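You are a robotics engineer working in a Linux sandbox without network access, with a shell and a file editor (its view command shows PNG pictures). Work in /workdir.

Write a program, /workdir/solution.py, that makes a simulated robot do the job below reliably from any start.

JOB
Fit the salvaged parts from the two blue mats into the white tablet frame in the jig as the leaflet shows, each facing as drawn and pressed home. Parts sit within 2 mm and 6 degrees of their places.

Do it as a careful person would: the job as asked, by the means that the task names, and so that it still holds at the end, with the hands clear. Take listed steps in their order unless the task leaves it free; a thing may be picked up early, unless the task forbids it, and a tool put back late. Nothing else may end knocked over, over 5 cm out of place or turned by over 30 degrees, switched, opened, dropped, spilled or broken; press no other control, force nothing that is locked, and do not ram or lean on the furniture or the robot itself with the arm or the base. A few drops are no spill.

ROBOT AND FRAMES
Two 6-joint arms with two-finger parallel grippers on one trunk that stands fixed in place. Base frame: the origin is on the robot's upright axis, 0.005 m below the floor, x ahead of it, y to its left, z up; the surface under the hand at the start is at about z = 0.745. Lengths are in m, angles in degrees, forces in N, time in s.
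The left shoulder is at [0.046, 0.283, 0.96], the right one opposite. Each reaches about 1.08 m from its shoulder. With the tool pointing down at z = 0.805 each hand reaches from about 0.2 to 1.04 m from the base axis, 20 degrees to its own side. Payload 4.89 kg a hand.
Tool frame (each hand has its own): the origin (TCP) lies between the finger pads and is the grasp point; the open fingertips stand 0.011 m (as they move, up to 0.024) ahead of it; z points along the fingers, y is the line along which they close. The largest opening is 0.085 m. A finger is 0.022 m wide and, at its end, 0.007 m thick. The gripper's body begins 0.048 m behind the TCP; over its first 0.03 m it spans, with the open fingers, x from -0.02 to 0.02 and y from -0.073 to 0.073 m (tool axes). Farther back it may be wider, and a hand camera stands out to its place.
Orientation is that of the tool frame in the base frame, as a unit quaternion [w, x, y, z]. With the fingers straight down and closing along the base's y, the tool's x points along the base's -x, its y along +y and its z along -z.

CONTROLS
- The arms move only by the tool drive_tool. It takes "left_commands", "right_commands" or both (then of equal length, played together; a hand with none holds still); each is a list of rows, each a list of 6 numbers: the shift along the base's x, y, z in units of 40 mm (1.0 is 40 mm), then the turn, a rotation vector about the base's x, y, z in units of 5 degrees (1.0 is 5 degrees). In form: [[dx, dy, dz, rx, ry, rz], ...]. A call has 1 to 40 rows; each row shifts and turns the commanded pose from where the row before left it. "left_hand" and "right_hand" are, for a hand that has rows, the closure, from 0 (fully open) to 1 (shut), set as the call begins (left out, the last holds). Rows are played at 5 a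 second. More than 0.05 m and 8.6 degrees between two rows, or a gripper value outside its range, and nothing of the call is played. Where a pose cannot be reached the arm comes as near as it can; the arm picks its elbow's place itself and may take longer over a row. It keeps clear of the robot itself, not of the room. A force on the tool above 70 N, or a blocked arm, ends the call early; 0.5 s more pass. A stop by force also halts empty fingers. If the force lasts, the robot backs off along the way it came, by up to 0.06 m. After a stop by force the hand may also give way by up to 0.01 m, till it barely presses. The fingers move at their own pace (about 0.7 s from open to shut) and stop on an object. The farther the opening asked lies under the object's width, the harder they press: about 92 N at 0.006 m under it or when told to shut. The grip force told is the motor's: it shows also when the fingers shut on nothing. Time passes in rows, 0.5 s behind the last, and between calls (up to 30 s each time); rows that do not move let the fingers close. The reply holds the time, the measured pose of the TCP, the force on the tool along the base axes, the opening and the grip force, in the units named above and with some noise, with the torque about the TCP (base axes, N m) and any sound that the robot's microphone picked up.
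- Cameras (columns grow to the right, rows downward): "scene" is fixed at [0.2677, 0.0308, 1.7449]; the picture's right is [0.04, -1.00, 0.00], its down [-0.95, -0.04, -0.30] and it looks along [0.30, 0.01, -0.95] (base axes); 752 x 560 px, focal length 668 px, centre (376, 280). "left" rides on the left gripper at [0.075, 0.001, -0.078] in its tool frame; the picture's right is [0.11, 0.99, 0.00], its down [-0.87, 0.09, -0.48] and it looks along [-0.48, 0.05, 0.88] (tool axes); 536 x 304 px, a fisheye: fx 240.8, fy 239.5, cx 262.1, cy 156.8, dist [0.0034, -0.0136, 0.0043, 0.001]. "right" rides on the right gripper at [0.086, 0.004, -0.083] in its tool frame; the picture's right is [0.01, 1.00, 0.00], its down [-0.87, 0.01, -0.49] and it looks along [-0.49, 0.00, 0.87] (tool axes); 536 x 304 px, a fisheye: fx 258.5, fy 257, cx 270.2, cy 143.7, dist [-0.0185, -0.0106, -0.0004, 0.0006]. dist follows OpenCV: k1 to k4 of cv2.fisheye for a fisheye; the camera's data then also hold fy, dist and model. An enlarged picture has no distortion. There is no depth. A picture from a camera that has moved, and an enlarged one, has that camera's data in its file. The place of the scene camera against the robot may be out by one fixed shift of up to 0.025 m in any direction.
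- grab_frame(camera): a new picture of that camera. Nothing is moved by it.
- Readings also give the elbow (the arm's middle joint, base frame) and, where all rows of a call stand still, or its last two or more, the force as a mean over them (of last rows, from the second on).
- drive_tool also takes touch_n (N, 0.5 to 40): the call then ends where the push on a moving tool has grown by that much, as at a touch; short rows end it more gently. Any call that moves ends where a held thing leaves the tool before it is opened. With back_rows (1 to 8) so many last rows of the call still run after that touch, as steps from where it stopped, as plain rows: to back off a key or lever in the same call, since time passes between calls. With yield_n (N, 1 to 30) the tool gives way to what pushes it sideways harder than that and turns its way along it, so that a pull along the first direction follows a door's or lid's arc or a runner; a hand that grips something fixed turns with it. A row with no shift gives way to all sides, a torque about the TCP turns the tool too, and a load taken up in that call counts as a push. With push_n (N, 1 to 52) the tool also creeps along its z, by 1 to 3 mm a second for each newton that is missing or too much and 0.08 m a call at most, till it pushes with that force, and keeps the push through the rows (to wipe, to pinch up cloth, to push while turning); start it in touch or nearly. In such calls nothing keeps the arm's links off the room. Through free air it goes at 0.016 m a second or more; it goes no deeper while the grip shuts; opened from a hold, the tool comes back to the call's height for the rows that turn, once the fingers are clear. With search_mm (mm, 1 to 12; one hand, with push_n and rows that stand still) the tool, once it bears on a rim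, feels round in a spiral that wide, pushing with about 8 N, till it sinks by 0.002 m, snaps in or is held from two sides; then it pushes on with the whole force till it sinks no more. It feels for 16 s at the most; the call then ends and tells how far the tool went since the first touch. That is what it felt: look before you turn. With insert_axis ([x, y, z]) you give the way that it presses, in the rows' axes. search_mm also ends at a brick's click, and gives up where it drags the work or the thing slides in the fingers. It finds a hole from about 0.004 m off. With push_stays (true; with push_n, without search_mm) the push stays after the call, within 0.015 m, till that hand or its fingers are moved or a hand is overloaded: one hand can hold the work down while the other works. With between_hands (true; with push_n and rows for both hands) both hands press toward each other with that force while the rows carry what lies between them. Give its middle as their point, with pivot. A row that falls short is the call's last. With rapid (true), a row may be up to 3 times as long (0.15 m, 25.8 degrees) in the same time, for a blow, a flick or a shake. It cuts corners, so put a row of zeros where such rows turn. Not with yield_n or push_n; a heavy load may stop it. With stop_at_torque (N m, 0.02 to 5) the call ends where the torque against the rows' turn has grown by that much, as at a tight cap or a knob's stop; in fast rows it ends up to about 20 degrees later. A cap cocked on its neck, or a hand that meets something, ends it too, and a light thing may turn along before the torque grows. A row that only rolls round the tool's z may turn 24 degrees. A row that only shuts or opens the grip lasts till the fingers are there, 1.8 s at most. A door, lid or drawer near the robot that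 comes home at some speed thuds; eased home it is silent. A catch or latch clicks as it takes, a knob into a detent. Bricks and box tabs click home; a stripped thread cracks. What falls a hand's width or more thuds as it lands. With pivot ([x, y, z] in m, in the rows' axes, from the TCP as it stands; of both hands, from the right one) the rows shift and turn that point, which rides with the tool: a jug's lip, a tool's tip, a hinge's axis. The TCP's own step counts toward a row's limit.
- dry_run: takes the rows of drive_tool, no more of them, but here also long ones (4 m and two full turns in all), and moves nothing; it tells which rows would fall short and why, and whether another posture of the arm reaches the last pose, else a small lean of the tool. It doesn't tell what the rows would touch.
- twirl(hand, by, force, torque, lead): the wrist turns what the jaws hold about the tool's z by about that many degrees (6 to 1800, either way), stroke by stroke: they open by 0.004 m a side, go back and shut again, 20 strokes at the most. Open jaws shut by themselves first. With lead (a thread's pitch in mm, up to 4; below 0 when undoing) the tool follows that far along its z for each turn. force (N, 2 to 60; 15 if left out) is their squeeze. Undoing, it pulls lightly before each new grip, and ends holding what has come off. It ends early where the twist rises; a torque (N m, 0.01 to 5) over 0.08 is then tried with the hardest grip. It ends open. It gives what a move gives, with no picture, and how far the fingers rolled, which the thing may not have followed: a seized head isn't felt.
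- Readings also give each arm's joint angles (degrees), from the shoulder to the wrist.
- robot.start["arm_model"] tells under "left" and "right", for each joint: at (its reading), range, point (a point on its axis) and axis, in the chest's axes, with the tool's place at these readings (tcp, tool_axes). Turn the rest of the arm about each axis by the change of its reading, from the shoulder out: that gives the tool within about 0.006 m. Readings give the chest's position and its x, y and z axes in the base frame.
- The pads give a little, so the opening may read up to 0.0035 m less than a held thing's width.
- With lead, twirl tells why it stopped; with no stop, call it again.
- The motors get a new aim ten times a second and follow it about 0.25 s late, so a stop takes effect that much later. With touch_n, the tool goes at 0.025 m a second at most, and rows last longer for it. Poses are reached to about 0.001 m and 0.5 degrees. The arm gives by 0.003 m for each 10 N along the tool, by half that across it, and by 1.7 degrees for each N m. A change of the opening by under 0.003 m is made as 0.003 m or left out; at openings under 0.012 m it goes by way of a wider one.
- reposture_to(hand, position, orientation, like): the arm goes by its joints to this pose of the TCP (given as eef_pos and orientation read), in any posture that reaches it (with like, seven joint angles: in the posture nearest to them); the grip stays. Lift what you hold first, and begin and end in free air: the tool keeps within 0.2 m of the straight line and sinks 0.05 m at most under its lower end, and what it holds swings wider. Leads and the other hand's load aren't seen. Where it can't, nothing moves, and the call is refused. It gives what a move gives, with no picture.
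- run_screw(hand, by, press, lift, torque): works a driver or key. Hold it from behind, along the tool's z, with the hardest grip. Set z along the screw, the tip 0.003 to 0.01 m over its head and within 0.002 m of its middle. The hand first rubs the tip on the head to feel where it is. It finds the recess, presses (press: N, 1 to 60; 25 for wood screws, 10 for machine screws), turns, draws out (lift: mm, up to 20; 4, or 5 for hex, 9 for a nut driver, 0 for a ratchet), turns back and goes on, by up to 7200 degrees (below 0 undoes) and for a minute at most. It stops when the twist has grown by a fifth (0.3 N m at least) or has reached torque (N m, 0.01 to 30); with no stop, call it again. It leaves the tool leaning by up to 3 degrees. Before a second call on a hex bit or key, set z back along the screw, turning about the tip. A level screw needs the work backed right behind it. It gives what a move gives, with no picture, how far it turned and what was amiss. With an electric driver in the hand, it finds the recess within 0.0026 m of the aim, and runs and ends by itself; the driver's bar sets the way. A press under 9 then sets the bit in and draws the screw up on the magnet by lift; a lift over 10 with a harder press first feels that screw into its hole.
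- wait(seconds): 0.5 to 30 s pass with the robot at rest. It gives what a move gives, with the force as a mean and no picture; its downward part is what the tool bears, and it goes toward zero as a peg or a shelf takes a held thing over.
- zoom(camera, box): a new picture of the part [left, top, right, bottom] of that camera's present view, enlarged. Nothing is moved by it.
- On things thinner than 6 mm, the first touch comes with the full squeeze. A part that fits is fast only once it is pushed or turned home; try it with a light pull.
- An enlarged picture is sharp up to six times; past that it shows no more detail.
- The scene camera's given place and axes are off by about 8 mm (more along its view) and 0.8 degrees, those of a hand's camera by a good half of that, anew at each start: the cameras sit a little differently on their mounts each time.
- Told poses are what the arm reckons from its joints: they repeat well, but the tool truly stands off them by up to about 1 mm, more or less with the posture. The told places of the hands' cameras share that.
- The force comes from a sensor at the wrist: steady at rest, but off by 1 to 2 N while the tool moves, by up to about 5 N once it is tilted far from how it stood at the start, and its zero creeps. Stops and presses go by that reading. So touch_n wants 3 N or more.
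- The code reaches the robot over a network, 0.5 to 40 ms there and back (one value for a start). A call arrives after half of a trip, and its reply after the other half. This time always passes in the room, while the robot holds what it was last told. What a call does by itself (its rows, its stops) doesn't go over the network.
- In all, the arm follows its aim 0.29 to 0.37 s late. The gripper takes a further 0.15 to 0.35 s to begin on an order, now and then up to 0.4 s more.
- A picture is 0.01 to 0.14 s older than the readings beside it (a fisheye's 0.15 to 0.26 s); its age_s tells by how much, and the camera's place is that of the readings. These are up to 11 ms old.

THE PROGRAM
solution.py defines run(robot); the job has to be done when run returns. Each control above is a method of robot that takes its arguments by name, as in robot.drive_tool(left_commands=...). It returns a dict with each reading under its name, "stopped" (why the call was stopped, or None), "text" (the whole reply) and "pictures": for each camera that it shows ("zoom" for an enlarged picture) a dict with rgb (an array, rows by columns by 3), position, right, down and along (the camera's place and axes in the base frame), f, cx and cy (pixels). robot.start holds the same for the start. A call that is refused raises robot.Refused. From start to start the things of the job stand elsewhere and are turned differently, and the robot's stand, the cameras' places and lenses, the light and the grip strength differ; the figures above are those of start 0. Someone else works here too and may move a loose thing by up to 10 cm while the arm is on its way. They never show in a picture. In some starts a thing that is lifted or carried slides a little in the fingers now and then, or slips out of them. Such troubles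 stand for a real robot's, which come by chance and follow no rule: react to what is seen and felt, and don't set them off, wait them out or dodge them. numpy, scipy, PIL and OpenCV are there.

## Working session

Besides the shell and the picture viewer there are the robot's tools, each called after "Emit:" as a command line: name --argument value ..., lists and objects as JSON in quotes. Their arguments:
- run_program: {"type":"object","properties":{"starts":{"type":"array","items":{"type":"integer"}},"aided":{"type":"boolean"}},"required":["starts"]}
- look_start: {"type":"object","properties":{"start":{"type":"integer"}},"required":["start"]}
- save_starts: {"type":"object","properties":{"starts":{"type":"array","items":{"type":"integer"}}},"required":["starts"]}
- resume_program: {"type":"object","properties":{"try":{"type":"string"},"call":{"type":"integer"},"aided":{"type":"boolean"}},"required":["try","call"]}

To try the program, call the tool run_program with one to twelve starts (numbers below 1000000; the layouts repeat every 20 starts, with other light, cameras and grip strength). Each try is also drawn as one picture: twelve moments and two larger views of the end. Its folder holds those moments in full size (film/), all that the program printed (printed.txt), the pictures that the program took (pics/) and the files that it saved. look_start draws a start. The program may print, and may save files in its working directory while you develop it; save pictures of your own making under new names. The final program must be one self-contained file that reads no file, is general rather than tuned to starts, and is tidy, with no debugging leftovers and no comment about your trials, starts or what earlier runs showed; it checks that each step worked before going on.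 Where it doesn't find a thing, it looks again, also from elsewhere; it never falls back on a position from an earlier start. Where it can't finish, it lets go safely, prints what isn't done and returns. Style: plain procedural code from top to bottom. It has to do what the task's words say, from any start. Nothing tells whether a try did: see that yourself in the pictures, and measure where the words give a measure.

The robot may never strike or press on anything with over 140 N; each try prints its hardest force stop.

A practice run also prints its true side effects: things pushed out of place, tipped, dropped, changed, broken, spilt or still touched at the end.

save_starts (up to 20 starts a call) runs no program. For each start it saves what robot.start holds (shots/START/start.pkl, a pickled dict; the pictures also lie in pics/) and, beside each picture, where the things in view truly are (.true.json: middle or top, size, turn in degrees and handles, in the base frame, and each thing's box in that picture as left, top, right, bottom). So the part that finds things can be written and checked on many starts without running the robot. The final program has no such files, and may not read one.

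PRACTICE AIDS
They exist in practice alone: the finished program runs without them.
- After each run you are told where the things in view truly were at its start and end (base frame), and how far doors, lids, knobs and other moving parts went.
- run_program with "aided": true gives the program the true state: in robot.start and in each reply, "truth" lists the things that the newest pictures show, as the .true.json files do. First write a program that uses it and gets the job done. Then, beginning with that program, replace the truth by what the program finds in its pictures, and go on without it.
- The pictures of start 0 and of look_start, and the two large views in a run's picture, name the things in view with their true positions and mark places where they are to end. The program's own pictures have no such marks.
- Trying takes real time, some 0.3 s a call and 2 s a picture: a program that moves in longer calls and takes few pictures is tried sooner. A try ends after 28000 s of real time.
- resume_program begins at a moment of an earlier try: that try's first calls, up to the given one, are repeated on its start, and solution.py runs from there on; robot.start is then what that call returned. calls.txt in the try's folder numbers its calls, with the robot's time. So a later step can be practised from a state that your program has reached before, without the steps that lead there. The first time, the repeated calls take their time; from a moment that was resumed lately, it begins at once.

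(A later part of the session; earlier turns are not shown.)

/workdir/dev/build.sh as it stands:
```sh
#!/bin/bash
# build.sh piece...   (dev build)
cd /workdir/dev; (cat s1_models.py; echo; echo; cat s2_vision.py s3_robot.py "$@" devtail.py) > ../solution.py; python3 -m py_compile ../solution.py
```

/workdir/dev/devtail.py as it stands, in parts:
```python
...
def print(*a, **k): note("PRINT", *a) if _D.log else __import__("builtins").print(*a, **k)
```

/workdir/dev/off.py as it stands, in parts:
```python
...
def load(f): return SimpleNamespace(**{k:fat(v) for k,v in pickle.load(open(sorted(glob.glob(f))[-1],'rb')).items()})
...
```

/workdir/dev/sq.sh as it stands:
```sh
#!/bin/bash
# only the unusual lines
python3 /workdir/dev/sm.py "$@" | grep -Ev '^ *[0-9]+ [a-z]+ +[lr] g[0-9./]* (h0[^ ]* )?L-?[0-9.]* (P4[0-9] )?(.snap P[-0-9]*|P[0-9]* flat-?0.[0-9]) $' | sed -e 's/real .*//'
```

Emit:
run_program --starts '[300,301,303,304,305,306,309,312,316,319]'

```text
start 300: the program ran to its end; ended at 1198 s after 724 calls; force stops 0; side effects: none; picture: runs/035_start300/film.png
truly, at the start (base frame, m): flat tablet battery middle [0.741, 0.346, 0.758], turned 109.0 degrees; flat tablet battery middle [0.739, 0.238, 0.758], turned -87.0 degrees; black tablet speaker middle [0.564, 0.373, 0.758], turned 97.0 degrees; black tablet speaker middle [0.555, 0.302, 0.758], turned 67.0 degrees; green main board middle [0.638, 0.292, 0.758], turned 69.0 degrees; teal charging board middle [0.71, -0.238, 0.758], turned -89.0 degrees; long shield can middle [0.639, -0.236, 0.758], turned 138.0 degrees; square shield can middle [0.642, -0.303, 0.758], turned -76.0 degrees; orange flex link middle [0.567, -0.257, 0.758], turned -81.0 degrees; white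 headphone jack middle [0.502, -0.267, 0.759], turned -81.0 degrees; gold aerial block middle [0.656, -0.363, 0.758], turned -81.0 degrees; camera module middle [0.579, -0.349, 0.76], turned 106.0 degrees; red buzzer motor middle [0.51, -0.342, 0.759], turned 126.0 degrees; narrow blue board middle [0.725, -0.338, 0.758], turned 90.0 degrees; grey side key middle [0.548, 0.236, 0.758], turned -92.0 degrees; blue parts mat middle [0.61, -0.303, 0.751], turned -81.0 degrees
truly, at the end (base frame, m): flat tablet battery middle [0.694, -0.035, 0.761], turned -93.0 degrees; flat tablet battery middle [0.698, 0.045, 0.761], turned -93.0 degrees; black tablet speaker middle [0.663, -0.095, 0.761], turned -94.0 degrees; black tablet speaker middle [0.667, 0.107, 0.761], turned 87.0 degrees; green main board middle [0.622, 0.022, 0.761], turned -93.0 degrees; teal charging board middle [0.616, -0.071, 0.76], turned -93.0 degrees; long shield can middle [0.624, 0.059, 0.763], turned 86.0 degrees; square shield can middle [0.622, 0.022, 0.763], turned -3.0 degrees; orange flex link middle [0.618, -0.043, 0.763], turned -92.0 degrees; white headphone jack middle [0.623, 0.11, 0.761], turned -94.0 degrees; gold aerial block middle [0.711, 0.095, 0.76], turned 87.0 degrees; camera module middle [0.747, 0.099, 0.762], turned -93.0 degrees; red buzzer motor middle [0.708, -0.098, 0.761], turned 176.0 degrees; narrow blue board middle [0.738, -0.091, 0.76], turned -93.0 degrees; grey side key middle [0.727, 0.122, 0.761], turned -93.0 degrees; white battery middle [0.566, -0.509, 0.758], turned -93.0 degrees
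Trying again: the left arm was stopped: stopped in row 11 (left hand): the held thing left the tool; the commanded pose is now the measured one.
Trying again: the left arm was stopped: stopped in row 6 (left hand): the held thing left the tool; the commanded pose is now the measured one.
All 15 parts are fitted.

start 301: the program ran to its end; ended at 2598 s after 1302 calls; force stops 1, the hardest at 70 N; side effects: tb frame was pushed out of place; tb frame was dropped, not set down; picture: runs/035_start301/film.png
truly, at the start (base frame, m): flat tablet battery middle [0.715, 0.561, 0.757], turned -103.0 degrees; flat tablet battery middle [0.707, 0.466, 0.757], turned -79.0 degrees; black tablet speaker middle [0.521, 0.514, 0.757], turned -86.0 degrees; black tablet speaker middle [0.8, -0.007, 0.756], turned -9.0 degrees; green main board middle [0.599, 0.515, 0.757], turned 121.0 degrees; teal charging board middle [0.517, 0.569, 0.756], turned 154.0 degrees; long shield can middle [0.73, -0.017, 0.755], turned 66.0 degrees; square shield can middle [0.747, -0.068, 0.755], turned 117.0 degrees; orange flex link middle [0.662, -0.034, 0.755], turned -109.0 degrees; white headphone jack middle [0.592, -0.045, 0.757], turned 112.0 degrees; gold aerial block middle [0.75, -0.13, 0.756], turned -80.0 degrees; camera module middle [0.675, -0.119, 0.757], turned -79.0 degrees; red buzzer motor middle [0.605, -0.118, 0.756], turned -79.0 degrees; narrow blue board middle [0.817, -0.095, 0.755], turned -96.0 degrees; grey side key middle [0.516, 0.455, 0.757], turned -90.0 degrees; blue parts mat middle [0.705, -0.075, 0.749], turned -79.0 degrees
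truly, at the end (base frame, m): flat tablet battery middle [0.715, 0.561, 0.757], turned -103.0 degrees; flat tablet battery middle [0.707, 0.466, 0.757], turned -79.0 degrees; black tablet speaker middle [0.521, 0.514, 0.757], turned -86.0 degrees; black tablet speaker middle [0.803, -0.006, 0.756], turned -9.0 degrees; green main board middle [0.593, 0.143, 0.761], turned -90.0 degrees; teal charging board middle [0.593, 0.05, 0.763], turned -90.0 degrees; long shield can middle [0.593, 0.18, 0.763], turned 89.0 degrees; square shield can middle [0.593, 0.143, 0.764], turned 89.0 degrees; orange flex link middle [0.593, 0.078, 0.765], turned -91.0 degrees; white headphone jack middle [0.59, 0.231, 0.76], turned -90.0 degrees; gold aerial block middle [0.753, -0.13, 0.756], turned -79.0 degrees; camera module middle [0.678, -0.119, 0.757], turned -79.0 degrees; red buzzer motor middle [0.608, -0.118, 0.756], turned -79.0 degrees; narrow blue board middle [0.82, -0.095, 0.755], turned -96.0 degrees; grey side key middle [0.73, 0.307, 0.757], turned 95.0 degrees; blue charging lead middle [0.544, 0.678, 0.745]
Trying again: the side key slipped out on the way.
Trying again: the fingers did not get the side key.
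Trying again: the fingers did not get the side key.
Trying again: the fingers did not get the side key.
Trying again: the fingers did not get the side key.
Trying again: the fingers did not get the side key.
Trying again: the fingers did not get the side key.
Trying again: the fingers did not get the side key.
Stopped: the side key could not be fitted. Not fitted: side key, camera module, aerial block, buzzer motor, narrow board, speaker, speaker, battery, battery.

start 303: the program ran to its end; ended at 1109 s after 698 calls; force stops 0; side effects: none; picture: runs/035_start303/film.png
truly, at the start (base frame, m): flat tablet battery middle [0.548, 0.37, 0.753], turned 105.0 degrees; flat tablet battery middle [0.562, 0.274, 0.753], turned -81.0 degrees; black tablet speaker middle [0.382, 0.371, 0.754], turned -75.0 degrees; black tablet speaker middle [0.671, -0.186, 0.755], turned 12.0 degrees; green main board middle [0.459, 0.312, 0.753], turned -91.0 degrees; teal charging board middle [0.385, 0.313, 0.753], turned -163.0 degrees; long shield can middle [0.597, -0.181, 0.753], turned 90.0 degrees; square shield can middle [0.608, -0.241, 0.753], turned -93.0 degrees; orange flex link middle [0.531, -0.205, 0.754], turned -81.0 degrees; white headphone jack middle [0.465, -0.216, 0.755], turned -81.0 degrees; gold aerial block middle [0.622, -0.303, 0.754], turned 120.0 degrees; camera module middle [0.543, -0.288, 0.755], turned -74.0 degrees; red buzzer motor middle [0.481, -0.287, 0.755], turned -93.0 degrees; narrow blue board middle [0.687, -0.271, 0.754], turned -81.0 degrees; grey side key middle [0.381, 0.252, 0.754], turned -65.0 degrees; green parts mat middle [0.578, -0.487, 0.746], turned -77.0 degrees
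truly, at the end (base frame, m): flat tablet battery middle [0.612, -0.033, 0.756], turned -85.0 degrees; flat tablet battery middle [0.605, 0.048, 0.756], turned -85.0 degrees; black tablet speaker middle [0.564, 0.104, 0.757], turned -85.0 degrees; black tablet speaker middle [0.591, -0.097, 0.757], turned -85.0 degrees; green main board middle [0.532, 0.013, 0.756], turned -85.0 degrees; teal charging board middle [0.54, -0.08, 0.756], turned -85.0 degrees; long shield can middle [0.529, 0.051, 0.759], turned 95.0 degrees; square shield can middle [0.532, 0.013, 0.759], turned -175.0 degrees; orange flex link middle [0.538, -0.053, 0.759], turned -85.0 degrees; white headphone jack middle [0.52, 0.101, 0.757], turned -85.0 degrees; gold aerial block middle [0.61, 0.1, 0.756], turned 95.0 degrees; camera module middle [0.645, 0.109, 0.757], turned -85.0 degrees; red buzzer motor middle [0.636, -0.093, 0.757], turned -175.0 degrees; narrow blue board middle [0.665, -0.083, 0.756], turned -85.0 degrees; grey side key middle [0.622, 0.128, 0.757], turned -85.0 degrees; blue charging lead middle [0.427, 0.531, 0.743]
All 15 parts are fitted.

start 304: the program ran to its end; ended at 2182 s after 1115 calls; force stops 0; side effects: none; picture: runs/035_start304/film.png
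truly, at the start (base frame, m): flat tablet battery middle [0.616, 0.447, 0.751], turned 113.0 degrees; flat tablet battery middle [0.622, 0.341, 0.751], turned 73.0 degrees; black tablet speaker middle [0.425, 0.433, 0.751], turned 73.0 degrees; black tablet speaker middle [0.694, -0.158, 0.751], turned 1.0 degrees; green main board middle [0.51, 0.379, 0.751], turned 86.0 degrees; teal charging board middle [0.433, 0.38, 0.75], turned -1.0 degrees; long shield can middle [0.622, -0.154, 0.75], turned 84.0 degrees; square shield can middle [0.618, -0.221, 0.75], turned 103.0 degrees; orange flex link middle [0.547, -0.171, 0.75], turned 99.0 degrees; white headphone jack middle [0.477, -0.168, 0.752], turned 86.0 degrees; gold aerial block middle [0.696, -0.259, 0.751], turned -24.0 degrees; camera module middle [0.473, -0.242, 0.752], turned 76.0 degrees; red buzzer motor middle [0.55, -0.26, 0.751], turned 85.0 degrees; narrow blue board middle [0.626, -0.282, 0.75], turned -26.0 degrees; grey side key middle [0.436, 0.316, 0.751], turned 119.0 degrees; green parts mat middle [0.59, -0.443, 0.744], turned -99.0 degrees
truly, at the end (base frame, m): flat tablet battery middle [0.622, 0.12, 0.754], turned -86.0 degrees; flat tablet battery middle [0.626, 0.04, 0.754], turned -87.0 degrees; black tablet speaker middle [0.583, 0.178, 0.754], turned -87.0 degrees; black tablet speaker middle [0.603, -0.023, 0.754], turned -87.0 degrees; green main board middle [0.548, 0.088, 0.754], turned -87.0 degrees; teal charging board middle [0.554, -0.004, 0.754], turned -86.0 degrees; long shield can middle [0.546, 0.125, 0.757], turned 93.0 degrees; square shield can middle [0.548, 0.088, 0.757], turned 93.0 degrees; orange flex link middle [0.552, 0.023, 0.757], turned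 93.0 degrees; white headphone jack middle [0.539, 0.176, 0.755], turned -85.0 degrees; gold aerial block middle [0.629, 0.171, 0.754], turned -87.0 degrees; camera module middle [0.663, 0.179, 0.755], turned 93.0 degrees; red buzzer motor middle [0.648, -0.02, 0.755], turned -87.0 degrees; narrow blue board middle [0.677, -0.011, 0.754], turned -87.0 degrees; grey side key middle [0.641, 0.199, 0.755], turned 93.0 degrees; blue charging lead middle [0.461, 0.554, 0.74]
Trying again: the flex link does not come free.
Trying again: the flex link slipped out on the way.
Trying again: the headphone jack is not where it was.
Trying again: the fingers did not get the headphone jack.
Trying again: the camera module is not where it was.
Trying again: the buzzer motor is not where it was.
All 15 parts are fitted.

start 305: the program ran to its end; ended at 1179 s after 691 calls; force stops 0; side effects: none; picture: runs/035_start305/film.png
truly, at the start (base frame, m): flat tablet battery middle [0.566, 0.415, 0.756], turned 76.0 degrees; flat tablet battery middle [0.579, 0.322, 0.756], turned -78.0 degrees; black tablet speaker middle [0.392, 0.405, 0.756], turned -53.0 degrees; black tablet speaker middle [0.599, -0.192, 0.756], turned 10.0 degrees; green main board middle [0.47, 0.352, 0.756], turned 92.0 degrees; teal charging board middle [0.394, 0.357, 0.755], turned 15.0 degrees; long shield can middle [0.526, -0.19, 0.754], turned -76.0 degrees; square shield can middle [0.533, -0.246, 0.754], turned -112.0 degrees; orange flex link middle [0.46, -0.202, 0.754], turned -110.0 degrees; white headphone jack middle [0.4, -0.215, 0.756], turned -83.0 degrees; gold aerial block middle [0.542, -0.306, 0.755], turned -83.0 degrees; camera module middle [0.472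, -0.292, 0.756], turned -83.0 degrees; red buzzer motor middle [0.408, -0.285, 0.756], turned -83.0 degrees; narrow blue board middle [0.607, -0.281, 0.755], turned -83.0 degrees; grey side key middle [0.399, 0.294, 0.757], turned -86.0 degrees; green parts mat middle [0.511, -0.483, 0.747], turned -64.0 degrees
truly, at the end (base frame, m): flat tablet battery middle [0.579, 0.085, 0.758], turned -90.0 degrees; flat tablet battery middle [0.579, 0.005, 0.758], turned -90.0 degrees; black tablet speaker middle [0.544, 0.144, 0.758], turned 90.0 degrees; black tablet speaker middle [0.552, -0.056, 0.758], turned 90.0 degrees; green main board middle [0.504, 0.057, 0.758], turned -90.0 degrees; teal charging board middle [0.504, -0.035, 0.757], turned -89.0 degrees; long shield can middle [0.504, 0.094, 0.76], turned -89.0 degrees; square shield can middle [0.504, 0.057, 0.76], turned -179.0 degrees; orange flex link middle [0.504, -0.008, 0.76], turned -91.0 degrees; white headphone jack middle [0.5, 0.145, 0.758], turned -90.0 degrees; gold aerial block middle [0.588, 0.136, 0.757], turned 90.0 degrees; camera module middle [0.623, 0.142, 0.759], turned 0.0 degrees; red buzzer motor middle [0.597, -0.056, 0.758], turned 0.0 degrees; narrow blue board middle [0.626, -0.048, 0.757], turned -90.0 degrees; grey side key middle [0.602, 0.163, 0.758], turned -90.0 degrees; white battery middle [0.457, -0.51, 0.755], turned -64.0 degrees
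All 15 parts are fitted.

start 306: the program ran to its end; ended at 1111 s after 677 calls; force stops 0; side effects: none; picture: runs/035_start306/film.png
truly, at the start (base frame, m): flat tablet battery middle [0.711, 0.331, 0.752], turned 78.0 degrees; flat tablet battery middle [0.712, 0.235, 0.752], turned 108.0 degrees; black tablet speaker middle [0.519, 0.329, 0.752], turned -96.0 degrees; black tablet speaker middle [0.52, 0.277, 0.752], turned -90.0 degrees; green main board middle [0.604, 0.272, 0.752], turned 92.0 degrees; teal charging board middle [0.677, -0.213, 0.751], turned 90.0 degrees; long shield can middle [0.61, -0.207, 0.75], turned -64.0 degrees; square shield can middle [0.618, -0.27, 0.75], turned 67.0 degrees; orange flex link middle [0.546, -0.225, 0.75], turned -84.0 degrees; white headphone jack middle [0.477, -0.226, 0.752], turned 92.0 degrees; gold aerial block middle [0.614, -0.323, 0.751], turned 109.0 degrees; camera module middle [0.549, -0.306, 0.752], turned -86.0 degrees; red buzzer motor middle [0.484, -0.293, 0.752], turned -105.0 degrees; narrow blue board middle [0.684, -0.301, 0.751], turned -59.0 degrees; grey side key middle [0.52, 0.213, 0.752], turned -88.0 degrees; blue parts mat middle [0.627, 0.275, 0.744], turned -88.0 degrees
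truly, at the end (base frame, m): flat tablet battery middle [0.673, 0.067, 0.754], turned -89.0 degrees; flat tablet battery middle [0.674, -0.013, 0.754], turned -89.0 degrees; black tablet speaker middle [0.637, 0.128, 0.755], turned 91.0 degrees; black tablet speaker middle [0.647, -0.076, 0.755], turned 90.0 degrees; green main board middle [0.597, 0.039, 0.754], turned -89.0 degrees; teal charging board middle [0.598, -0.055, 0.754], turned -90.0 degrees; long shield can middle [0.597, 0.077, 0.757], turned -89.0 degrees; square shield can middle [0.597, 0.039, 0.757], turned 0.0 degrees; orange flex link middle [0.598, -0.027, 0.757], turned -88.0 degrees; white headphone jack middle [0.592, 0.128, 0.755], turned -89.0 degrees; gold aerial block middle [0.683, 0.119, 0.754], turned 91.0 degrees; camera module middle [0.718, 0.126, 0.755], turned -90.0 degrees; red buzzer motor middle [0.693, -0.076, 0.755], turned -180.0 degrees; narrow blue board middle [0.722, -0.067, 0.754], turned -90.0 degrees; grey side key middle [0.697, 0.147, 0.755], turned -90.0 degrees; white battery middle [0.525, -0.525, 0.752], turned -83.0 degrees
All 15 parts are fitted.

start 309: the program ran to its end; ended at 1102 s after 684 calls; force stops 0; side effects: none; picture: runs/035_start309/film.png
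truly, at the start (base frame, m): flat tablet battery middle [0.628, 0.412, 0.758], turned -113.0 degrees; flat tablet battery middle [0.615, 0.318, 0.758], turned -89.0 degrees; black tablet speaker middle [0.593, -0.194, 0.758], turned 41.0 degrees; black tablet speaker middle [0.433, 0.452, 0.758], turned -86.0 degrees; green main board middle [0.51, 0.378, 0.758], turned 55.0 degrees; teal charging board middle [0.426, 0.389, 0.757], turned -158.0 degrees; long shield can middle [0.527, -0.192, 0.756], turned -57.0 degrees; square shield can middle [0.529, -0.257, 0.756], turned -113.0 degrees; orange flex link middle [0.458, -0.213, 0.756], turned 96.0 degrees; white headphone jack middle [0.399, -0.224, 0.758], turned 119.0 degrees; gold aerial block middle [0.541, -0.318, 0.757], turned 114.0 degrees; camera module middle [0.47, -0.305, 0.758], turned 105.0 degrees; red buzzer motor middle [0.411, -0.302, 0.758], turned 104.0 degrees; narrow blue board middle [0.608, -0.297, 0.757], turned -87.0 degrees; grey side key middle [0.416, 0.327, 0.758], turned -97.0 degrees; blue parts mat middle [0.499, -0.261, 0.75], turned -82.0 degrees
truly, at the end (base frame, m): flat tablet battery middle [0.589, 0.095, 0.761], turned -93.0 degrees; flat tablet battery middle [0.585, 0.014, 0.761], turned -93.0 degrees; black tablet speaker middle [0.554, -0.047, 0.761], turned 88.0 degrees; black tablet speaker middle [0.556, 0.158, 0.761], turned 88.0 degrees; green main board middle [0.511, 0.071, 0.761], turned -93.0 degrees; teal charging board middle [0.506, -0.023, 0.76], turned -93.0 degrees; long shield can middle [0.513, 0.109, 0.763], turned -93.0 degrees; square shield can middle [0.511, 0.071, 0.763], turned -3.0 degrees; orange flex link middle [0.508, 0.005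, 0.763], turned 87.0 degrees; white headphone jack middle [0.511, 0.161, 0.761], turned -93.0 degrees; gold aerial block middle [0.601, 0.147, 0.76], turned -93.0 degrees; camera module middle [0.637, 0.151, 0.762], turned 177.0 degrees; red buzzer motor middle [0.6, -0.049, 0.761], turned 177.0 degrees; narrow blue board middle [0.63, -0.043, 0.76], turned -93.0 degrees; grey side key middle [0.617, 0.173, 0.761], turned -92.0 degrees; white battery middle [0.444, -0.481, 0.758], turned -96.0 degrees
All 15 parts are fitted.

start 312: the program ran to its end; ended at 1340 s after 823 calls; force stops 0; side effects: none; picture: runs/035_start312/film.png
truly, at the start (base frame, m): flat tablet battery middle [0.574, 0.279, 0.746], turned -65.0 degrees; flat tablet battery middle [0.572, 0.166, 0.746], turned 82.0 degrees; black tablet speaker middle [0.382, 0.28, 0.746], turned 70.0 degrees; black tablet speaker middle [0.379, 0.222, 0.746], turned 100.0 degrees; green main board middle [0.466, 0.215, 0.746], turned 107.0 degrees; teal charging board middle [0.615, -0.334, 0.745], turned -80.0 degrees; long shield can middle [0.553, -0.317, 0.745], turned 99.0 degrees; square shield can middle [0.538, -0.381, 0.745], turned -62.0 degrees; orange flex link middle [0.479, -0.316, 0.744], turned -94.0 degrees; white headphone jack middle [0.411, -0.317, 0.746], turned -87.0 degrees; gold aerial block middle [0.538, -0.441, 0.745], turned -95.0 degrees; camera module middle [0.468, -0.414, 0.747], turned -90.0 degrees; red buzzer motor middle [0.406, -0.391, 0.746], turned -95.0 degrees; narrow blue board middle [0.609, -0.429, 0.745], turned -95.0 degrees; grey side key middle [0.38, 0.154, 0.746], turned -89.0 degrees; blue parts mat middle [0.508, -0.375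, 0.738], turned -95.0 degrees
truly, at the end (base frame, m): flat tablet battery middle [0.588, -0.046, 0.751], turned -77.0 degrees; flat tablet battery middle [0.569, 0.035, 0.752], turned -77.0 degrees; black tablet speaker middle [0.519, 0.088, 0.754], turned -77.0 degrees; black tablet speaker middle [0.575, -0.115, 0.75], turned 103.0 degrees; green main board middle [0.499, -0.01, 0.751], turned -77.0 degrees; teal charging board middle [0.521, -0.105, 0.749], turned -77.0 degrees; long shield can middle [0.49, 0.027, 0.755], turned 103.0 degrees; square shield can middle [0.499, -0.01, 0.754], turned -167.0 degrees; orange flex link middle [0.515, -0.077, 0.753], turned -77.0 degrees; white headphone jack middle [0.474, 0.078, 0.754], turned -77.0 degrees; gold aerial block middle [0.567, 0.09, 0.753], turned 104.0 degrees; camera module middle [0.601, 0.104, 0.755], turned -165.0 degrees; red buzzer motor middle [0.621, -0.104, 0.75], turned -166.0 degrees; narrow blue board middle [0.649, -0.089, 0.75], turned -77.0 degrees; grey side key middle [0.575, 0.12, 0.755], turned -76.0 degrees; white battery middle [0.422, -0.563, 0.746], turned -102.0 degrees
Trying again: the fingers did not get the square shield can.
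All 15 parts are fitted.

start 316: the program ran to its end; ended at 1290 s after 771 calls; force stops 0; side effects: none; picture: runs/035_start316/film.png
truly, at the start (base frame, m): flat tablet battery middle [0.547, -0.377, 0.758], turned 72.0 degrees; flat tablet battery middle [0.53, -0.484, 0.758], turned 102.0 degrees; black tablet speaker middle [0.375, -0.329, 0.759], turned -82.0 degrees; black tablet speaker middle [0.364, -0.396, 0.759], turned -106.0 degrees; green main board middle [0.437, -0.408, 0.758], turned -104.0 degrees; teal charging board middle [0.574, 0.278, 0.758], turned -67.0 degrees; long shield can middle [0.512, 0.262, 0.757], turned -58.0 degrees; square shield can middle [0.538, 0.202, 0.757], turned 135.0 degrees; orange flex link middle [0.464, 0.213, 0.757], turned -44.0 degrees; white headphone jack middle [0.406, 0.187, 0.759], turned -61.0 degrees; gold aerial block middle [0.575, 0.152, 0.758], turned -34.0 degrees; camera module middle [0.504, 0.138, 0.759], turned -82.0 degrees; red buzzer motor middle [0.441, 0.123, 0.759], turned -61.0 degrees; narrow blue board middle [0.62, 0.199, 0.758], turned -61.0 degrees; grey side key middle [0.354, -0.455, 0.759], turned -127.0 degrees; bare tablet frame middle [0.548, -0.111, 0.76], turned -94.0 degrees
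truly, at the end (base frame, m): flat tablet battery middle [0.572, -0.074, 0.761], turned -94.0 degrees; flat tablet battery middle [0.567, -0.153, 0.761], turned -94.0 degrees; black tablet speaker middle [0.535, -0.213, 0.762], turned 86.0 degrees; black tablet speaker middle [0.542, -0.012, 0.762], turned -94.0 degrees; green main board middle [0.496, -0.096, 0.761], turned -94.0 degrees; teal charging board middle [0.489, -0.188, 0.761], turned -94.0 degrees; long shield can middle [0.498, -0.059, 0.764], turned -94.0 degrees; square shield can middle [0.496, -0.096, 0.764], turned -94.0 degrees; orange flex link middle [0.491, -0.161, 0.764], turned -93.0 degrees; white headphone jack middle [0.498, -0.008, 0.762], turned -95.0 degrees; gold aerial block middle [0.586, -0.024, 0.761], turned 86.0 degrees; camera module middle [0.621, -0.02, 0.762], turned -4.0 degrees; red buzzer motor middle [0.58, -0.216, 0.762], turned -4.0 degrees; narrow blue board middle [0.61, -0.21, 0.761], turned -93.0 degrees; grey side key middle [0.602, 0.002, 0.762], turned -94.0 degrees; white battery middle [0.4, -0.613, 0.758], turned -106.0 degrees
Trying again: the left arm was stopped: stopped in row 6 (left hand): the held thing left the tool; the commanded pose is now the measured one.
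Trying again: the right arm was stopped: stopped in row 21 (right hand): the held thing left the tool; the commanded pose is now the measured one.
Trying again: the left arm was stopped: stopped in row 9 (left hand): the held thing left the tool; the commanded pose is now the measured one.
Trying again: the right arm was stopped: stopped in row 5 (right hand): the held thing left the tool; the commanded pose is now the measured one.
All 15 parts are fitted.

start 319: the program ran to its end; ended at 1412 s after 819 calls; force stops 0; side effects: none; picture: runs/035_start319/film.png
truly, at the start (base frame, m): flat tablet battery middle [0.529, -0.323, 0.753], turned 75.0 degrees; flat tablet battery middle [0.548, -0.22, 0.753], turned 88.0 degrees; black tablet speaker middle [0.716, -0.358, 0.754], turned 89.0 degrees; black tablet speaker middle [0.736, -0.298, 0.754], turned -90.0 degrees; green main board middle [0.651, -0.285, 0.753], turned 65.0 degrees; teal charging board middle [0.551, 0.247, 0.753], turned -109.0 degrees; long shield can middle [0.619, 0.229, 0.752], turned -92.0 degrees; square shield can middle [0.627, 0.298, 0.752], turned -80.0 degrees; orange flex link middle [0.684, 0.24, 0.752], turned 86.0 degrees; white headphone jack middle [0.742, 0.235, 0.754], turned 80.0 degrees; gold aerial block middle [0.623, 0.352, 0.753], turned -83.0 degrees; camera module middle [0.69, 0.327, 0.754], turned 86.0 degrees; red buzzer motor middle [0.75, 0.308, 0.754], turned 86.0 degrees; narrow blue board middle [0.559, 0.345, 0.753], turned 71.0 degrees; grey side key middle [0.74, -0.24, 0.754], turned 81.0 degrees; blue parts mat middle [0.621, -0.281, 0.746], turned 81.0 degrees
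truly, at the end (base frame, m): flat tablet battery middle [0.624, 0.009, 0.758], turned -71.0 degrees; flat tablet battery middle [0.651, -0.071, 0.759], turned -71.0 degrees; black tablet speaker middle [0.645, -0.141, 0.76], turned -71.0 degrees; black tablet speaker middle [0.57, 0.056, 0.759], turned 109.0 degrees; green main board middle [0.559, -0.044, 0.76], turned -72.0 degrees; teal charging board middle [0.59, -0.136, 0.76], turned -71.0 degrees; long shield can middle [0.547, -0.006, 0.763], turned -67.0 degrees; square shield can middle [0.559, -0.044, 0.762], turned -70.0 degrees; orange flex link middle [0.58, -0.109, 0.763], turned 108.0 degrees; white headphone jack middle [0.526, 0.043, 0.76], turned -71.0 degrees; gold aerial block middle [0.617, 0.062, 0.757], turned -71.0 degrees; camera module middle [0.65, 0.08, 0.758], turned -71.0 degrees; red buzzer motor middle [0.689, -0.126, 0.76], turned 18.0 degrees; narrow blue board middle [0.716, -0.109, 0.758], turned -71.0 degrees; grey side key middle [0.622, 0.094, 0.758], turned 108.0 degrees; white battery middle [0.543, -0.521, 0.753], turned -101.0 degrees
Trying again: the fingers did not get the square shield can.
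All 15 parts are fitted.
```

View /workdir/runs/035_start301/film.png

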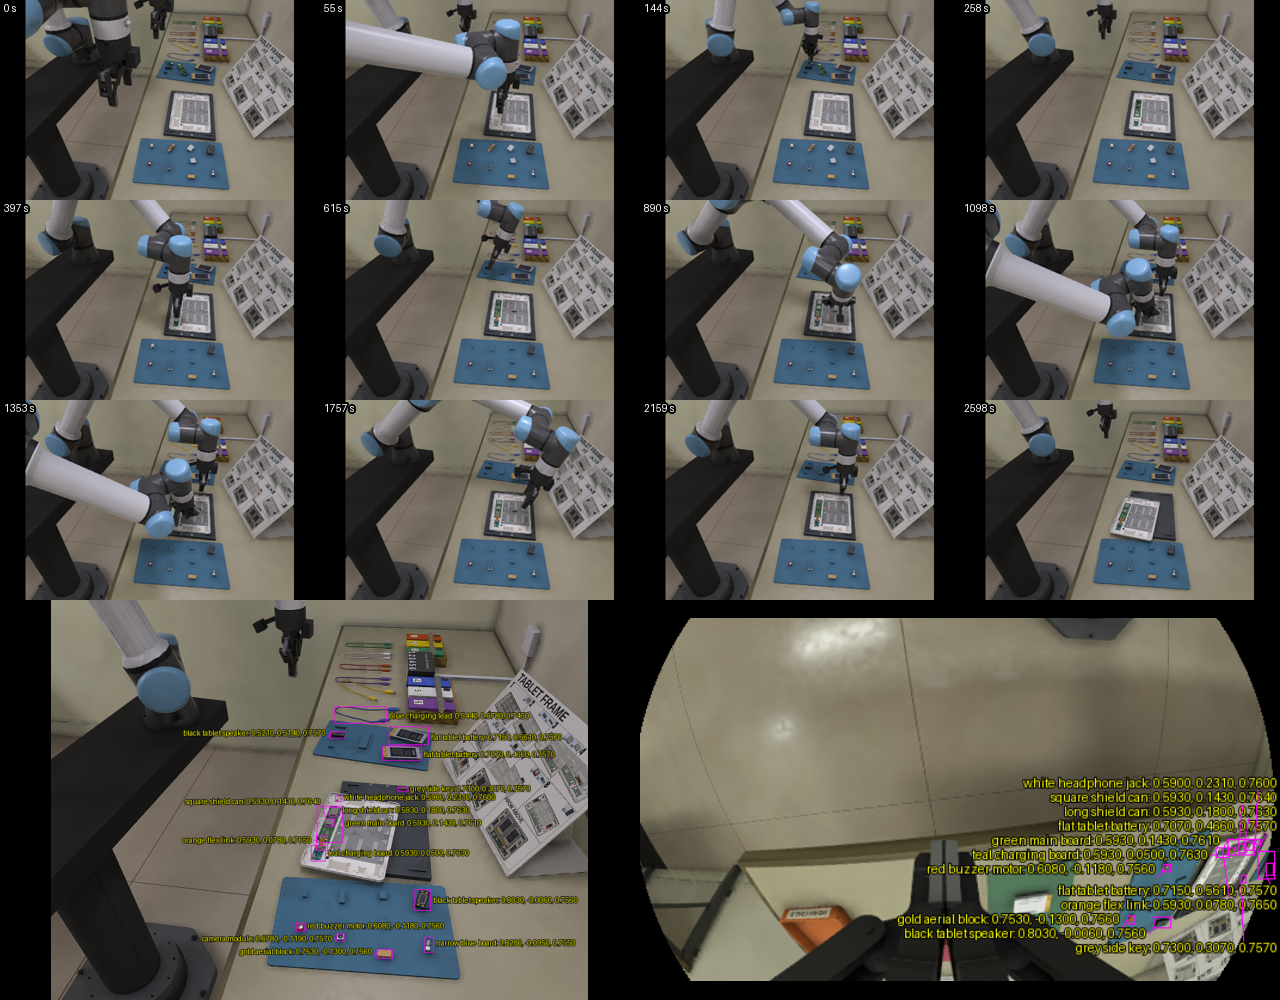

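```bash
cd /workdir/runs/035_start301; head -3 calls.txt | cut -c1-200; ls pics | wc -l; grep -n -i -E "stopp|heard" calls.txt | head -5 | cut -c1-200; sed -n 330,345p calls.txt | cut -c1-160
```

```text
1 3.2 s drive_tool
2 5.8 s drive_tool
3 5.9 s grab_frame
756
330 581.1 s drive_tool
331 581.1 s zoom
332 588.5 s drive_tool
333 588.5 s zoom
334 592.3 s drive_tool
335 592.3 s zoom
336 596.6 s drive_tool
337 596.6 s zoom
338 596.7 s zoom
339 601.0 s drive_tool
340 601.0 s zoom
341 606.5 s drive_tool
342 606.6 s zoom
343 610.4 s drive_tool
344 610.4 s zoom
345 615.0 s drive_tool
```

```bash
cd /workdir/dev; ./build.sh s4_survey.py s5_task.py; cat sm.py | head -50; cat show.sh
```

```text
import sys,re,glob
V_=('-v' in sys.argv)
for d in [a for a in sys.argv[1:] if a!='-v']:
    print(d); line=''; last=None
    for l in open(d+'/log.txt'):
        w=l.split()
        if len(w)<3 or not w[0].isdigit(): continue
        k=w[2]
        P=lambda i=0:[float(x) for x in re.findall(r'<([^>]*)>',l)[i].replace('|','').split()]
        V=lambda i=0:[float(x) for x in re.findall(r'\[([^\]]*)\]',l)[i].split()]
        if k=='.':
            if 'heard' in l: line+='*'+re.search(r'heard: *(\w+)',l).group(1)+' '
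            if 'stopped' in l and 'as much as' not in l and 'left the tool' not in l: line+='STOP@'+w[0]+' '
            continue
        if k=='=====':
            if 'tip' in w: s='TIP'+w[-1]
            elif 'slide' in w: s='SLIDE'
            else:
                p=P(); i=w.index('face'); s='%s%s>%s'%(w[i-1][0],w[i+1],w[i+2])+('(%.0f,%.0f,%.0f,%.0f c%.0f)'%(p[0],p[1],p[3],p[4],float(w[i+3])) if w[3]==last and not fresh else '')
            if w[3]==last and not fresh: line+='\n    %s %s '%(w[0],s)
            else: print(line); line=w[0].rjust(4)+' '+w[3][:6].ljust(6)+' '+s[0]+' '
            last=w[3]; fresh=False
        elif k=='spot' and float(l.split('<')[0].split()[-1])<0.6: line+='spot:%s %s '%(w[3],l.split('<')[0].split()[-1])
        elif k=='see' and float(w[3])<0.62: line+='q%.2f '%float(w[3])
        elif k=='frame' and w[3]=='again': line+='FA '
        elif k=='frame' and (float(w[3])<0.8 or max(map(abs,P()[:3]))>2): line+='F%.2f(%.1f,%.1f,%.1f) '%(float(w[3]),*P()[:3])
        elif k=='search': line+='S%s '%l.split('<')[0].split()[-1][:4]
        elif k=='examine': line+='e%s:%.0f '%(w[3],100*float(w[4])) if V_ else {'0':'e','-':'x'}.get(w[3],'')
        elif k=='change' and V_: line+='c%.0f '%(100*float(w[3]))
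        elif k=='TRUE': line+='{none} ' if w[3]=='none' else '{%s° %.0f,%.0f,%.0f e%.0f} '%(w[4],*V(),(V(1)[0]**2+V(1)[1]**2)**.5)
        elif k=='touched' and (V_ or abs(float(w[3]))>1.5): line+='t%.1f '%float(w[3])
        elif k=='grip': line+='g%.0f/%.1f '%(float(w[4]),float(w[6]))+('w%.1f '%float(w[3]) if abs(float(w[3]))>1 else '')
        elif k in('hover','slid'):
            p=P()
            if V_ or float(w[3])<.6 or max(abs(p[0]),abs(p[1]))>1: line+='%s%.1f(%.1f,%.1f) '%(k[0],float(w[3]),p[0],p[1])
        elif k=='landed': line+='L%.1f '%P()[2]
        elif k=='released':
            p=P()
            if V_ or max(abs(p[0]),abs(p[1]),abs(p[3])/4)>.8: line+='R[%.1f %.1f %.0f] '%(p[0],p[1],p[3])
        elif k=='top' and V_: line+='T%.1f '%float(w[3])
        elif k=='pressed': line+='P%.0f '%V()[2]
        elif k=='flat': line+='flat%.1f '%(max(V())); fresh=max(V())<.9
        elif k in('NO','ERR','Traceback','real','STOP'):
            s=' '.join(w[(k=='ERR')+2:])
            for a,b in(('dev drop','DROP'),('did not get','MISS'),('not where','GONE'),('left the tool','SLIP'),('slipped','SLIP'),('come free','STUCK'),('this way up','NOSNAP'),('not reach','REACH')):
                if a in s: s=b
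            line+=s[:100]+' '
    print(line)
#!/bin/bash
awk -v a=$2 -v b=$3 '$1>=a && $1<=b' /workdir/runs/$1/log.txt | sed -e 's/(.* hand): the force on the tool changed by as much as was asked.*/TOUCH/' -e 's/  */ /g' -e "s/'//g" | cut -c1-${4:-200}
```

Emit:
run_program --starts '[301,304]' --aided true

```text
start 301: the program ran to its end; ended at 1088 s after 690 calls; force stops 0; side effects: none; picture: runs/036_start301/film.png
truly, at the start (base frame, m): flat tablet battery middle [0.715, 0.561, 0.757], turned -103.0 degrees; flat tablet battery middle [0.707, 0.466, 0.757], turned -79.0 degrees; black tablet speaker middle [0.521, 0.514, 0.757], turned -86.0 degrees; black tablet speaker middle [0.8, -0.007, 0.756], turned -9.0 degrees; green main board middle [0.599, 0.515, 0.757], turned 121.0 degrees; teal charging board middle [0.517, 0.569, 0.756], turned 154.0 degrees; long shield can middle [0.73, -0.017, 0.755], turned 66.0 degrees; square shield can middle [0.747, -0.068, 0.755], turned 117.0 degrees; orange flex link middle [0.662, -0.034, 0.755], turned -109.0 degrees; white headphone jack middle [0.592, -0.045, 0.757], turned 112.0 degrees; gold aerial block middle [0.75, -0.13, 0.756], turned -80.0 degrees; camera module middle [0.675, -0.119, 0.757], turned -79.0 degrees; red buzzer motor middle [0.605, -0.118, 0.756], turned -79.0 degrees; narrow blue board middle [0.817, -0.095, 0.755], turned -96.0 degrees; grey side key middle [0.516, 0.455, 0.757], turned -90.0 degrees; blue parts mat middle [0.705, -0.075, 0.749], turned -79.0 degrees
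truly, at the end (base frame, m): flat tablet battery middle [0.717, 0.218, 0.759], turned -83.0 degrees; flat tablet battery middle [0.726, 0.139, 0.759], turned -83.0 degrees; black tablet speaker middle [0.675, 0.273, 0.759], turned -83.0 degrees; black tablet speaker middle [0.707, 0.075, 0.759], turned -83.0 degrees; green main board middle [0.645, 0.182, 0.759], turned -83.0 degrees; teal charging board middle [0.657, 0.09, 0.758], turned -84.0 degrees; long shield can middle [0.641, 0.219, 0.761], turned 96.0 degrees; square shield can middle [0.645, 0.182, 0.761], turned 7.0 degrees; orange flex link middle [0.653, 0.117, 0.762], turned -83.0 degrees; white headphone jack middle [0.631, 0.269, 0.76], turned -83.0 degrees; gold aerial block middle [0.72, 0.27, 0.759], turned -83.0 degrees; camera module middle [0.754, 0.28, 0.76], turned -173.0 degrees; red buzzer motor middle [0.751, 0.08, 0.759], turned -173.0 degrees; narrow blue board middle [0.779, 0.091, 0.758], turned -83.0 degrees; grey side key middle [0.731, 0.298, 0.759], turned -83.0 degrees; blue charging lead middle [0.544, 0.678, 0.745]

start 304: the program ran to its end; ended at 3339 s after 1639 calls; force stops 0; side effects: none; picture: runs/036_start304/film.png
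truly, at the start (base frame, m): flat tablet battery middle [0.616, 0.447, 0.751], turned 113.0 degrees; flat tablet battery middle [0.622, 0.341, 0.751], turned 73.0 degrees; black tablet speaker middle [0.425, 0.433, 0.751], turned 73.0 degrees; black tablet speaker middle [0.694, -0.158, 0.751], turned 1.0 degrees; green main board middle [0.51, 0.379, 0.751], turned 86.0 degrees; teal charging board middle [0.433, 0.38, 0.75], turned -1.0 degrees; long shield can middle [0.622, -0.154, 0.75], turned 84.0 degrees; square shield can middle [0.618, -0.221, 0.75], turned 103.0 degrees; orange flex link middle [0.547, -0.171, 0.75], turned 99.0 degrees; white headphone jack middle [0.477, -0.168, 0.752], turned 86.0 degrees; gold aerial block middle [0.696, -0.259, 0.751], turned -24.0 degrees; camera module middle [0.473, -0.242, 0.752], turned 76.0 degrees; red buzzer motor middle [0.55, -0.26, 0.751], turned 85.0 degrees; narrow blue board middle [0.626, -0.282, 0.75], turned -26.0 degrees; grey side key middle [0.436, 0.316, 0.751], turned 119.0 degrees; green parts mat middle [0.59, -0.443, 0.744], turned -99.0 degrees
truly, at the end (base frame, m): flat tablet battery middle [0.621, 0.123, 0.754], turned -87.0 degrees; flat tablet battery middle [0.626, 0.043, 0.754], turned -87.0 degrees; black tablet speaker middle [0.583, 0.181, 0.754], turned -86.0 degrees; black tablet speaker middle [0.603, -0.02, 0.754], turned -87.0 degrees; green main board middle [0.548, 0.092, 0.754], turned -87.0 degrees; teal charging board middle [0.553, -0.001, 0.754], turned -86.0 degrees; long shield can middle [0.546, 0.129, 0.757], turned 93.0 degrees; square shield can middle [0.548, 0.092, 0.757], turned 93.0 degrees; orange flex link middle [0.552, 0.026, 0.757], turned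 95.0 degrees; white headphone jack middle [0.539, 0.179, 0.755], turned -87.0 degrees; gold aerial block middle [0.628, 0.175, 0.754], turned -86.0 degrees; camera module middle [0.663, 0.183, 0.755], turned -86.0 degrees; red buzzer motor middle [0.647, -0.017, 0.755], turned 3.0 degrees; narrow blue board middle [0.676, -0.008, 0.754], turned -87.0 degrees; grey side key middle [0.641, 0.202, 0.755], turned 94.0 degrees; blue charging lead middle [0.461, 0.554, 0.74]
```

```bash
cd /workdir/runs; ../dev/sq.sh 036_start301 036_start304 | cut -c1-260
```

```text
036_start301
e
 627 batter l g15/3.4 L0.2 P55 flat0.3 
036_start304
e
 253 headph l q0.00 GONE xxS0.08 S0.04 S0.00 S0.27 S0.46 e
    297 r1>bay(0,0,180,0 c13) g27/9.1 e
    319 TIP1 g23/7.6 e
    344 l0>seat(0,0,0,0 c7) g13/3.5 L-0.0 *snap P51 
 409 camera l q0.00 GONE xxS0.80 e
    433 l0>seat(0,0,0,0 c7) g14/4.0 L0.1 *snap P4 
 463 aerial r q0.16 GONE e
    475 r2>bay(0,0,180,0 c13) g17/6.8 STUCK e
    495 r0>seat(0,0,0,0 c9) g14/8.0 L7.7 *snap P26 
 526 buzzer r q0.00 GONE xxS0.00 S0.00 S0.00 S0.02 S0.07 S0.13 S0.12 S0.15 S0.00 S0.00 S0.00 S0.00 S0.00 S0.03 S0.10 S0.23 S0.20 S0.13 S0.00 S0.00 S0.00 S0.00 S0.50 S0.67 eS0.62 eS0.00 S0.08 S0.00 S0.09 S0.00 S0.82 eS0.78 eS0.63 eS0.56 S0.45 S0.00 S0.10 S0.09 
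    776 r1>bay(0,0,180,0 c13) g81/1.3 w2.6 MISS eex
    808 r1>bay(0,0,90,0 c15) g16/11.4 eexx
    846 TIP1 g18/8.9 eexx
    888 TIP2 g22/-2.1 eexxx
    932 TIP1 g21/8.4 e
    958 l0>seat(0,0,0,0 c7) g23/3.8 L0.7 *snap P0 
 986 narrow r q0.04 GONE xe
    1003 r2>bay(0,0,180,0 c15) g0/-3.0 w-7.2 MISS e
    1020 r2>bay(-11,0,180,0 c22) g0/-3.0 w-6.9 MISS e
    1037 r2>bay(-17,0,180,0 c30) g26/-2.1 w-9.2 MISS eex
    1065 SLIDE e
    1080 r2>bay(0,0,90,0 c13) g15/1.9 ee
    1113 TIP2 g13/-3.8 e
    1138 TIP2 g18/-3.6 e
    1163 TIP2 g17/-4.0 e
    1188 TIP2 g16/-4.1 e
    1213 TIP2 g21/-3.8 e
    1238 l2>bay(0,8,90,0 c17) g15/1.4 e
    1259 TIP2 g18/-4.1 e
    1284 TIP2 g14/-4.6 e
    1309 TIP2 g14/-3.9 e
    1334 TIP2 g14/-4.1 e
    1359 TIP2 g18/-4.0 e
    1384 r0>seat(0,0,90,0 c8) g21/2.5 h0.4(0.0,0.2) s0.7(0.1,1.5) L-0.6 *snap P18 
1469 speake r q0.29 GONE e
    1481 r0>seat(0,0,0,0 c7) g19/3.7 L1.4 P52 flat0.1 
1576 batter l g21/4.3 L1.5 P53 flat0.5 
```

```bash
cd /workdir/runs/035_start301; ls pics | sed -n '1,6p;200,204p'; python3 - <<'E'
import glob,os,json
import numpy as np
pics={int(os.path.basename(f).split('_')[0]):f for f in glob.glob('pics/*zoom*.png')}
calls=[l.split() for l in open('calls.txt') if l[0].isdigit()]
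zc=[(int(c[0]),c[1]) for c in calls if c[3]=='zoom']; pk=sorted(pics)
print(len(zc),len(pk))
last=None; s=''
for (n,t),k in zip(zc,pk):
    if n<300: continue
    j=json.load(open(pics[k][:-4]+'.json'))
    if last is None or n-last>6: s+='\n%s s: '%t
    if last is None or n-last>1: s+='%d(%.0f) '%(n,j['position'][2]*1000-757)
    last=n
print(s)
E
```

```text
000_left.json
000_left.png
000_right.json
000_right.png
000_scene.json
000_scene.png
1230_zoom.png
1232_zoom.json
1232_zoom.png
1234_zoom.json
1234_zoom.png
371 371

507.9 s: 301(442) 304(178) 306(164) 308(164) 310(178) 312(164) 314(164) 
579.7 s: 329(217) 331(185) 333(172) 335(172) 337(442) 340(185) 342(172) 344(171) 346(177) 348(165) 350(164) 352(175) 354(118) 
670.0 s: 369(216) 371(185) 373(172) 375(171) 
696.8 s: 383(126) 385(112) 
720.5 s: 399(175) 
746.8 s: 417(174) 
811.3 s: 451(217) 453(185) 455(171) 457(171) 
850.0 s: 471(216) 473(186) 475(172) 477(172) 479(443) 482(185) 484(171) 486(171) 488(175) 490(120) 
915.2 s: 505(217) 507(186) 509(172) 511(170) 513(442) 516(185) 518(172) 520(170) 522(185) 524(173) 526(171) 528(178) 530(165) 532(163) 
1000.2 s: 540(126) 542(112) 
1024.0 s: 556(176) 
1051.6 s: 574(175) 
1116.3 s: 608(222) 610(260) 616(186) 618(172) 620(171) 622(443) 625(177) 627(165) 629(164) 631(184) 633(172) 635(170) 637(178) 
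1208.8 s: 652(217) 654(185) 656(172) 658(172) 660(175) 662(118) 
1257.0 s: 677(218) 679(185) 681(172) 683(171) 
1283.6 s: 691(127) 693(111) 
1306.3 s: 707(174) 
1333.0 s: 725(175) 
1399.3 s: 759(217) 761(186) 763(172) 765(171) 767(442) 770(185) 772(172) 774(173) 776(185) 778(172) 780(173) 782(178) 784(164) 786(164) 
1489.0 s: 795(217) 797(184) 799(172) 801(170) 803(442) 806(184) 808(172) 810(172) 812(184) 814(171) 816(172) 818(178) 
1566.6 s: 826(217) 828(185) 830(172) 832(171) 834(442) 837(185) 839(172) 841(172) 843(185) 845(172) 847(171) 849(185) 851(172) 853(171) 855(177) 
1687.1 s: 872(216) 874(185) 876(172) 878(171) 880(442) 883(185) 885(171) 887(172) 889(176) 891(117) 
1755.5 s: 906(216) 908(186) 910(173) 912(171) 914(442) 917(185) 919(172) 921(172) 923(186) 925(172) 927(172) 929(185) 931(172) 933(172) 935(178) 937(165) 939(164) 
1854.8 s: 947(217) 949(185) 951(172) 953(170) 
1882.5 s: 961(125) 963(110) 
1904.9 s: 977(175) 
1932.0 s: 995(174) 
1998.8 s: 1029(219) 1031(185) 1033(172) 1035(172) 1037(443) 1040(185) 1042(172) 1044(172) 
2059.8 s: 1058(217) 1060(185) 1062(172) 1064(170) 1066(175) 1068(118) 
2110.5 s: 1083(217) 1085(185) 1087(172) 1089(173) 1091(442) 1094(185) 1096(172) 1098(172) 
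2157.2 s: 1106(126) 1108(111) 
2180.7 s: 1122(175) 
2199.3 s: 1134(175) 1136(260) 1141(175) 1143(229) 1145(273) 1151(188) 1153(175) 1155(174) 1157(445) 1160(178) 1162(187) 1164(178) 1166(165) 1168(164) 1170(179) 
2286.8 s: 1178(219) 1180(187) 1182(174) 1184(174) 1186(446) 1189(187) 1191(178) 1193(178) 1195(178) 
2349.6 s: 1203(220) 1205(188) 1207(174) 1209(174) 1211(446) 1214(188) 1216(178) 1218(165) 1220(164) 1222(178) 1224(164) 1226(165) 1228(178) 
2437.6 s: 1235(219) 1237(262) 1243(188) 1245(174) 1247(174) 1249(445) 1252(178) 1254(178) 1256(188) 1258(174) 1260(173) 1262(179) 
2514.3 s: 1270(219) 1272(188) 1274(175) 1276(174) 1278(445) 1281(178) 1283(188) 1285(176) 1287(173) 1289(178) 1291(165) 1293(163) 1295(178) 
```

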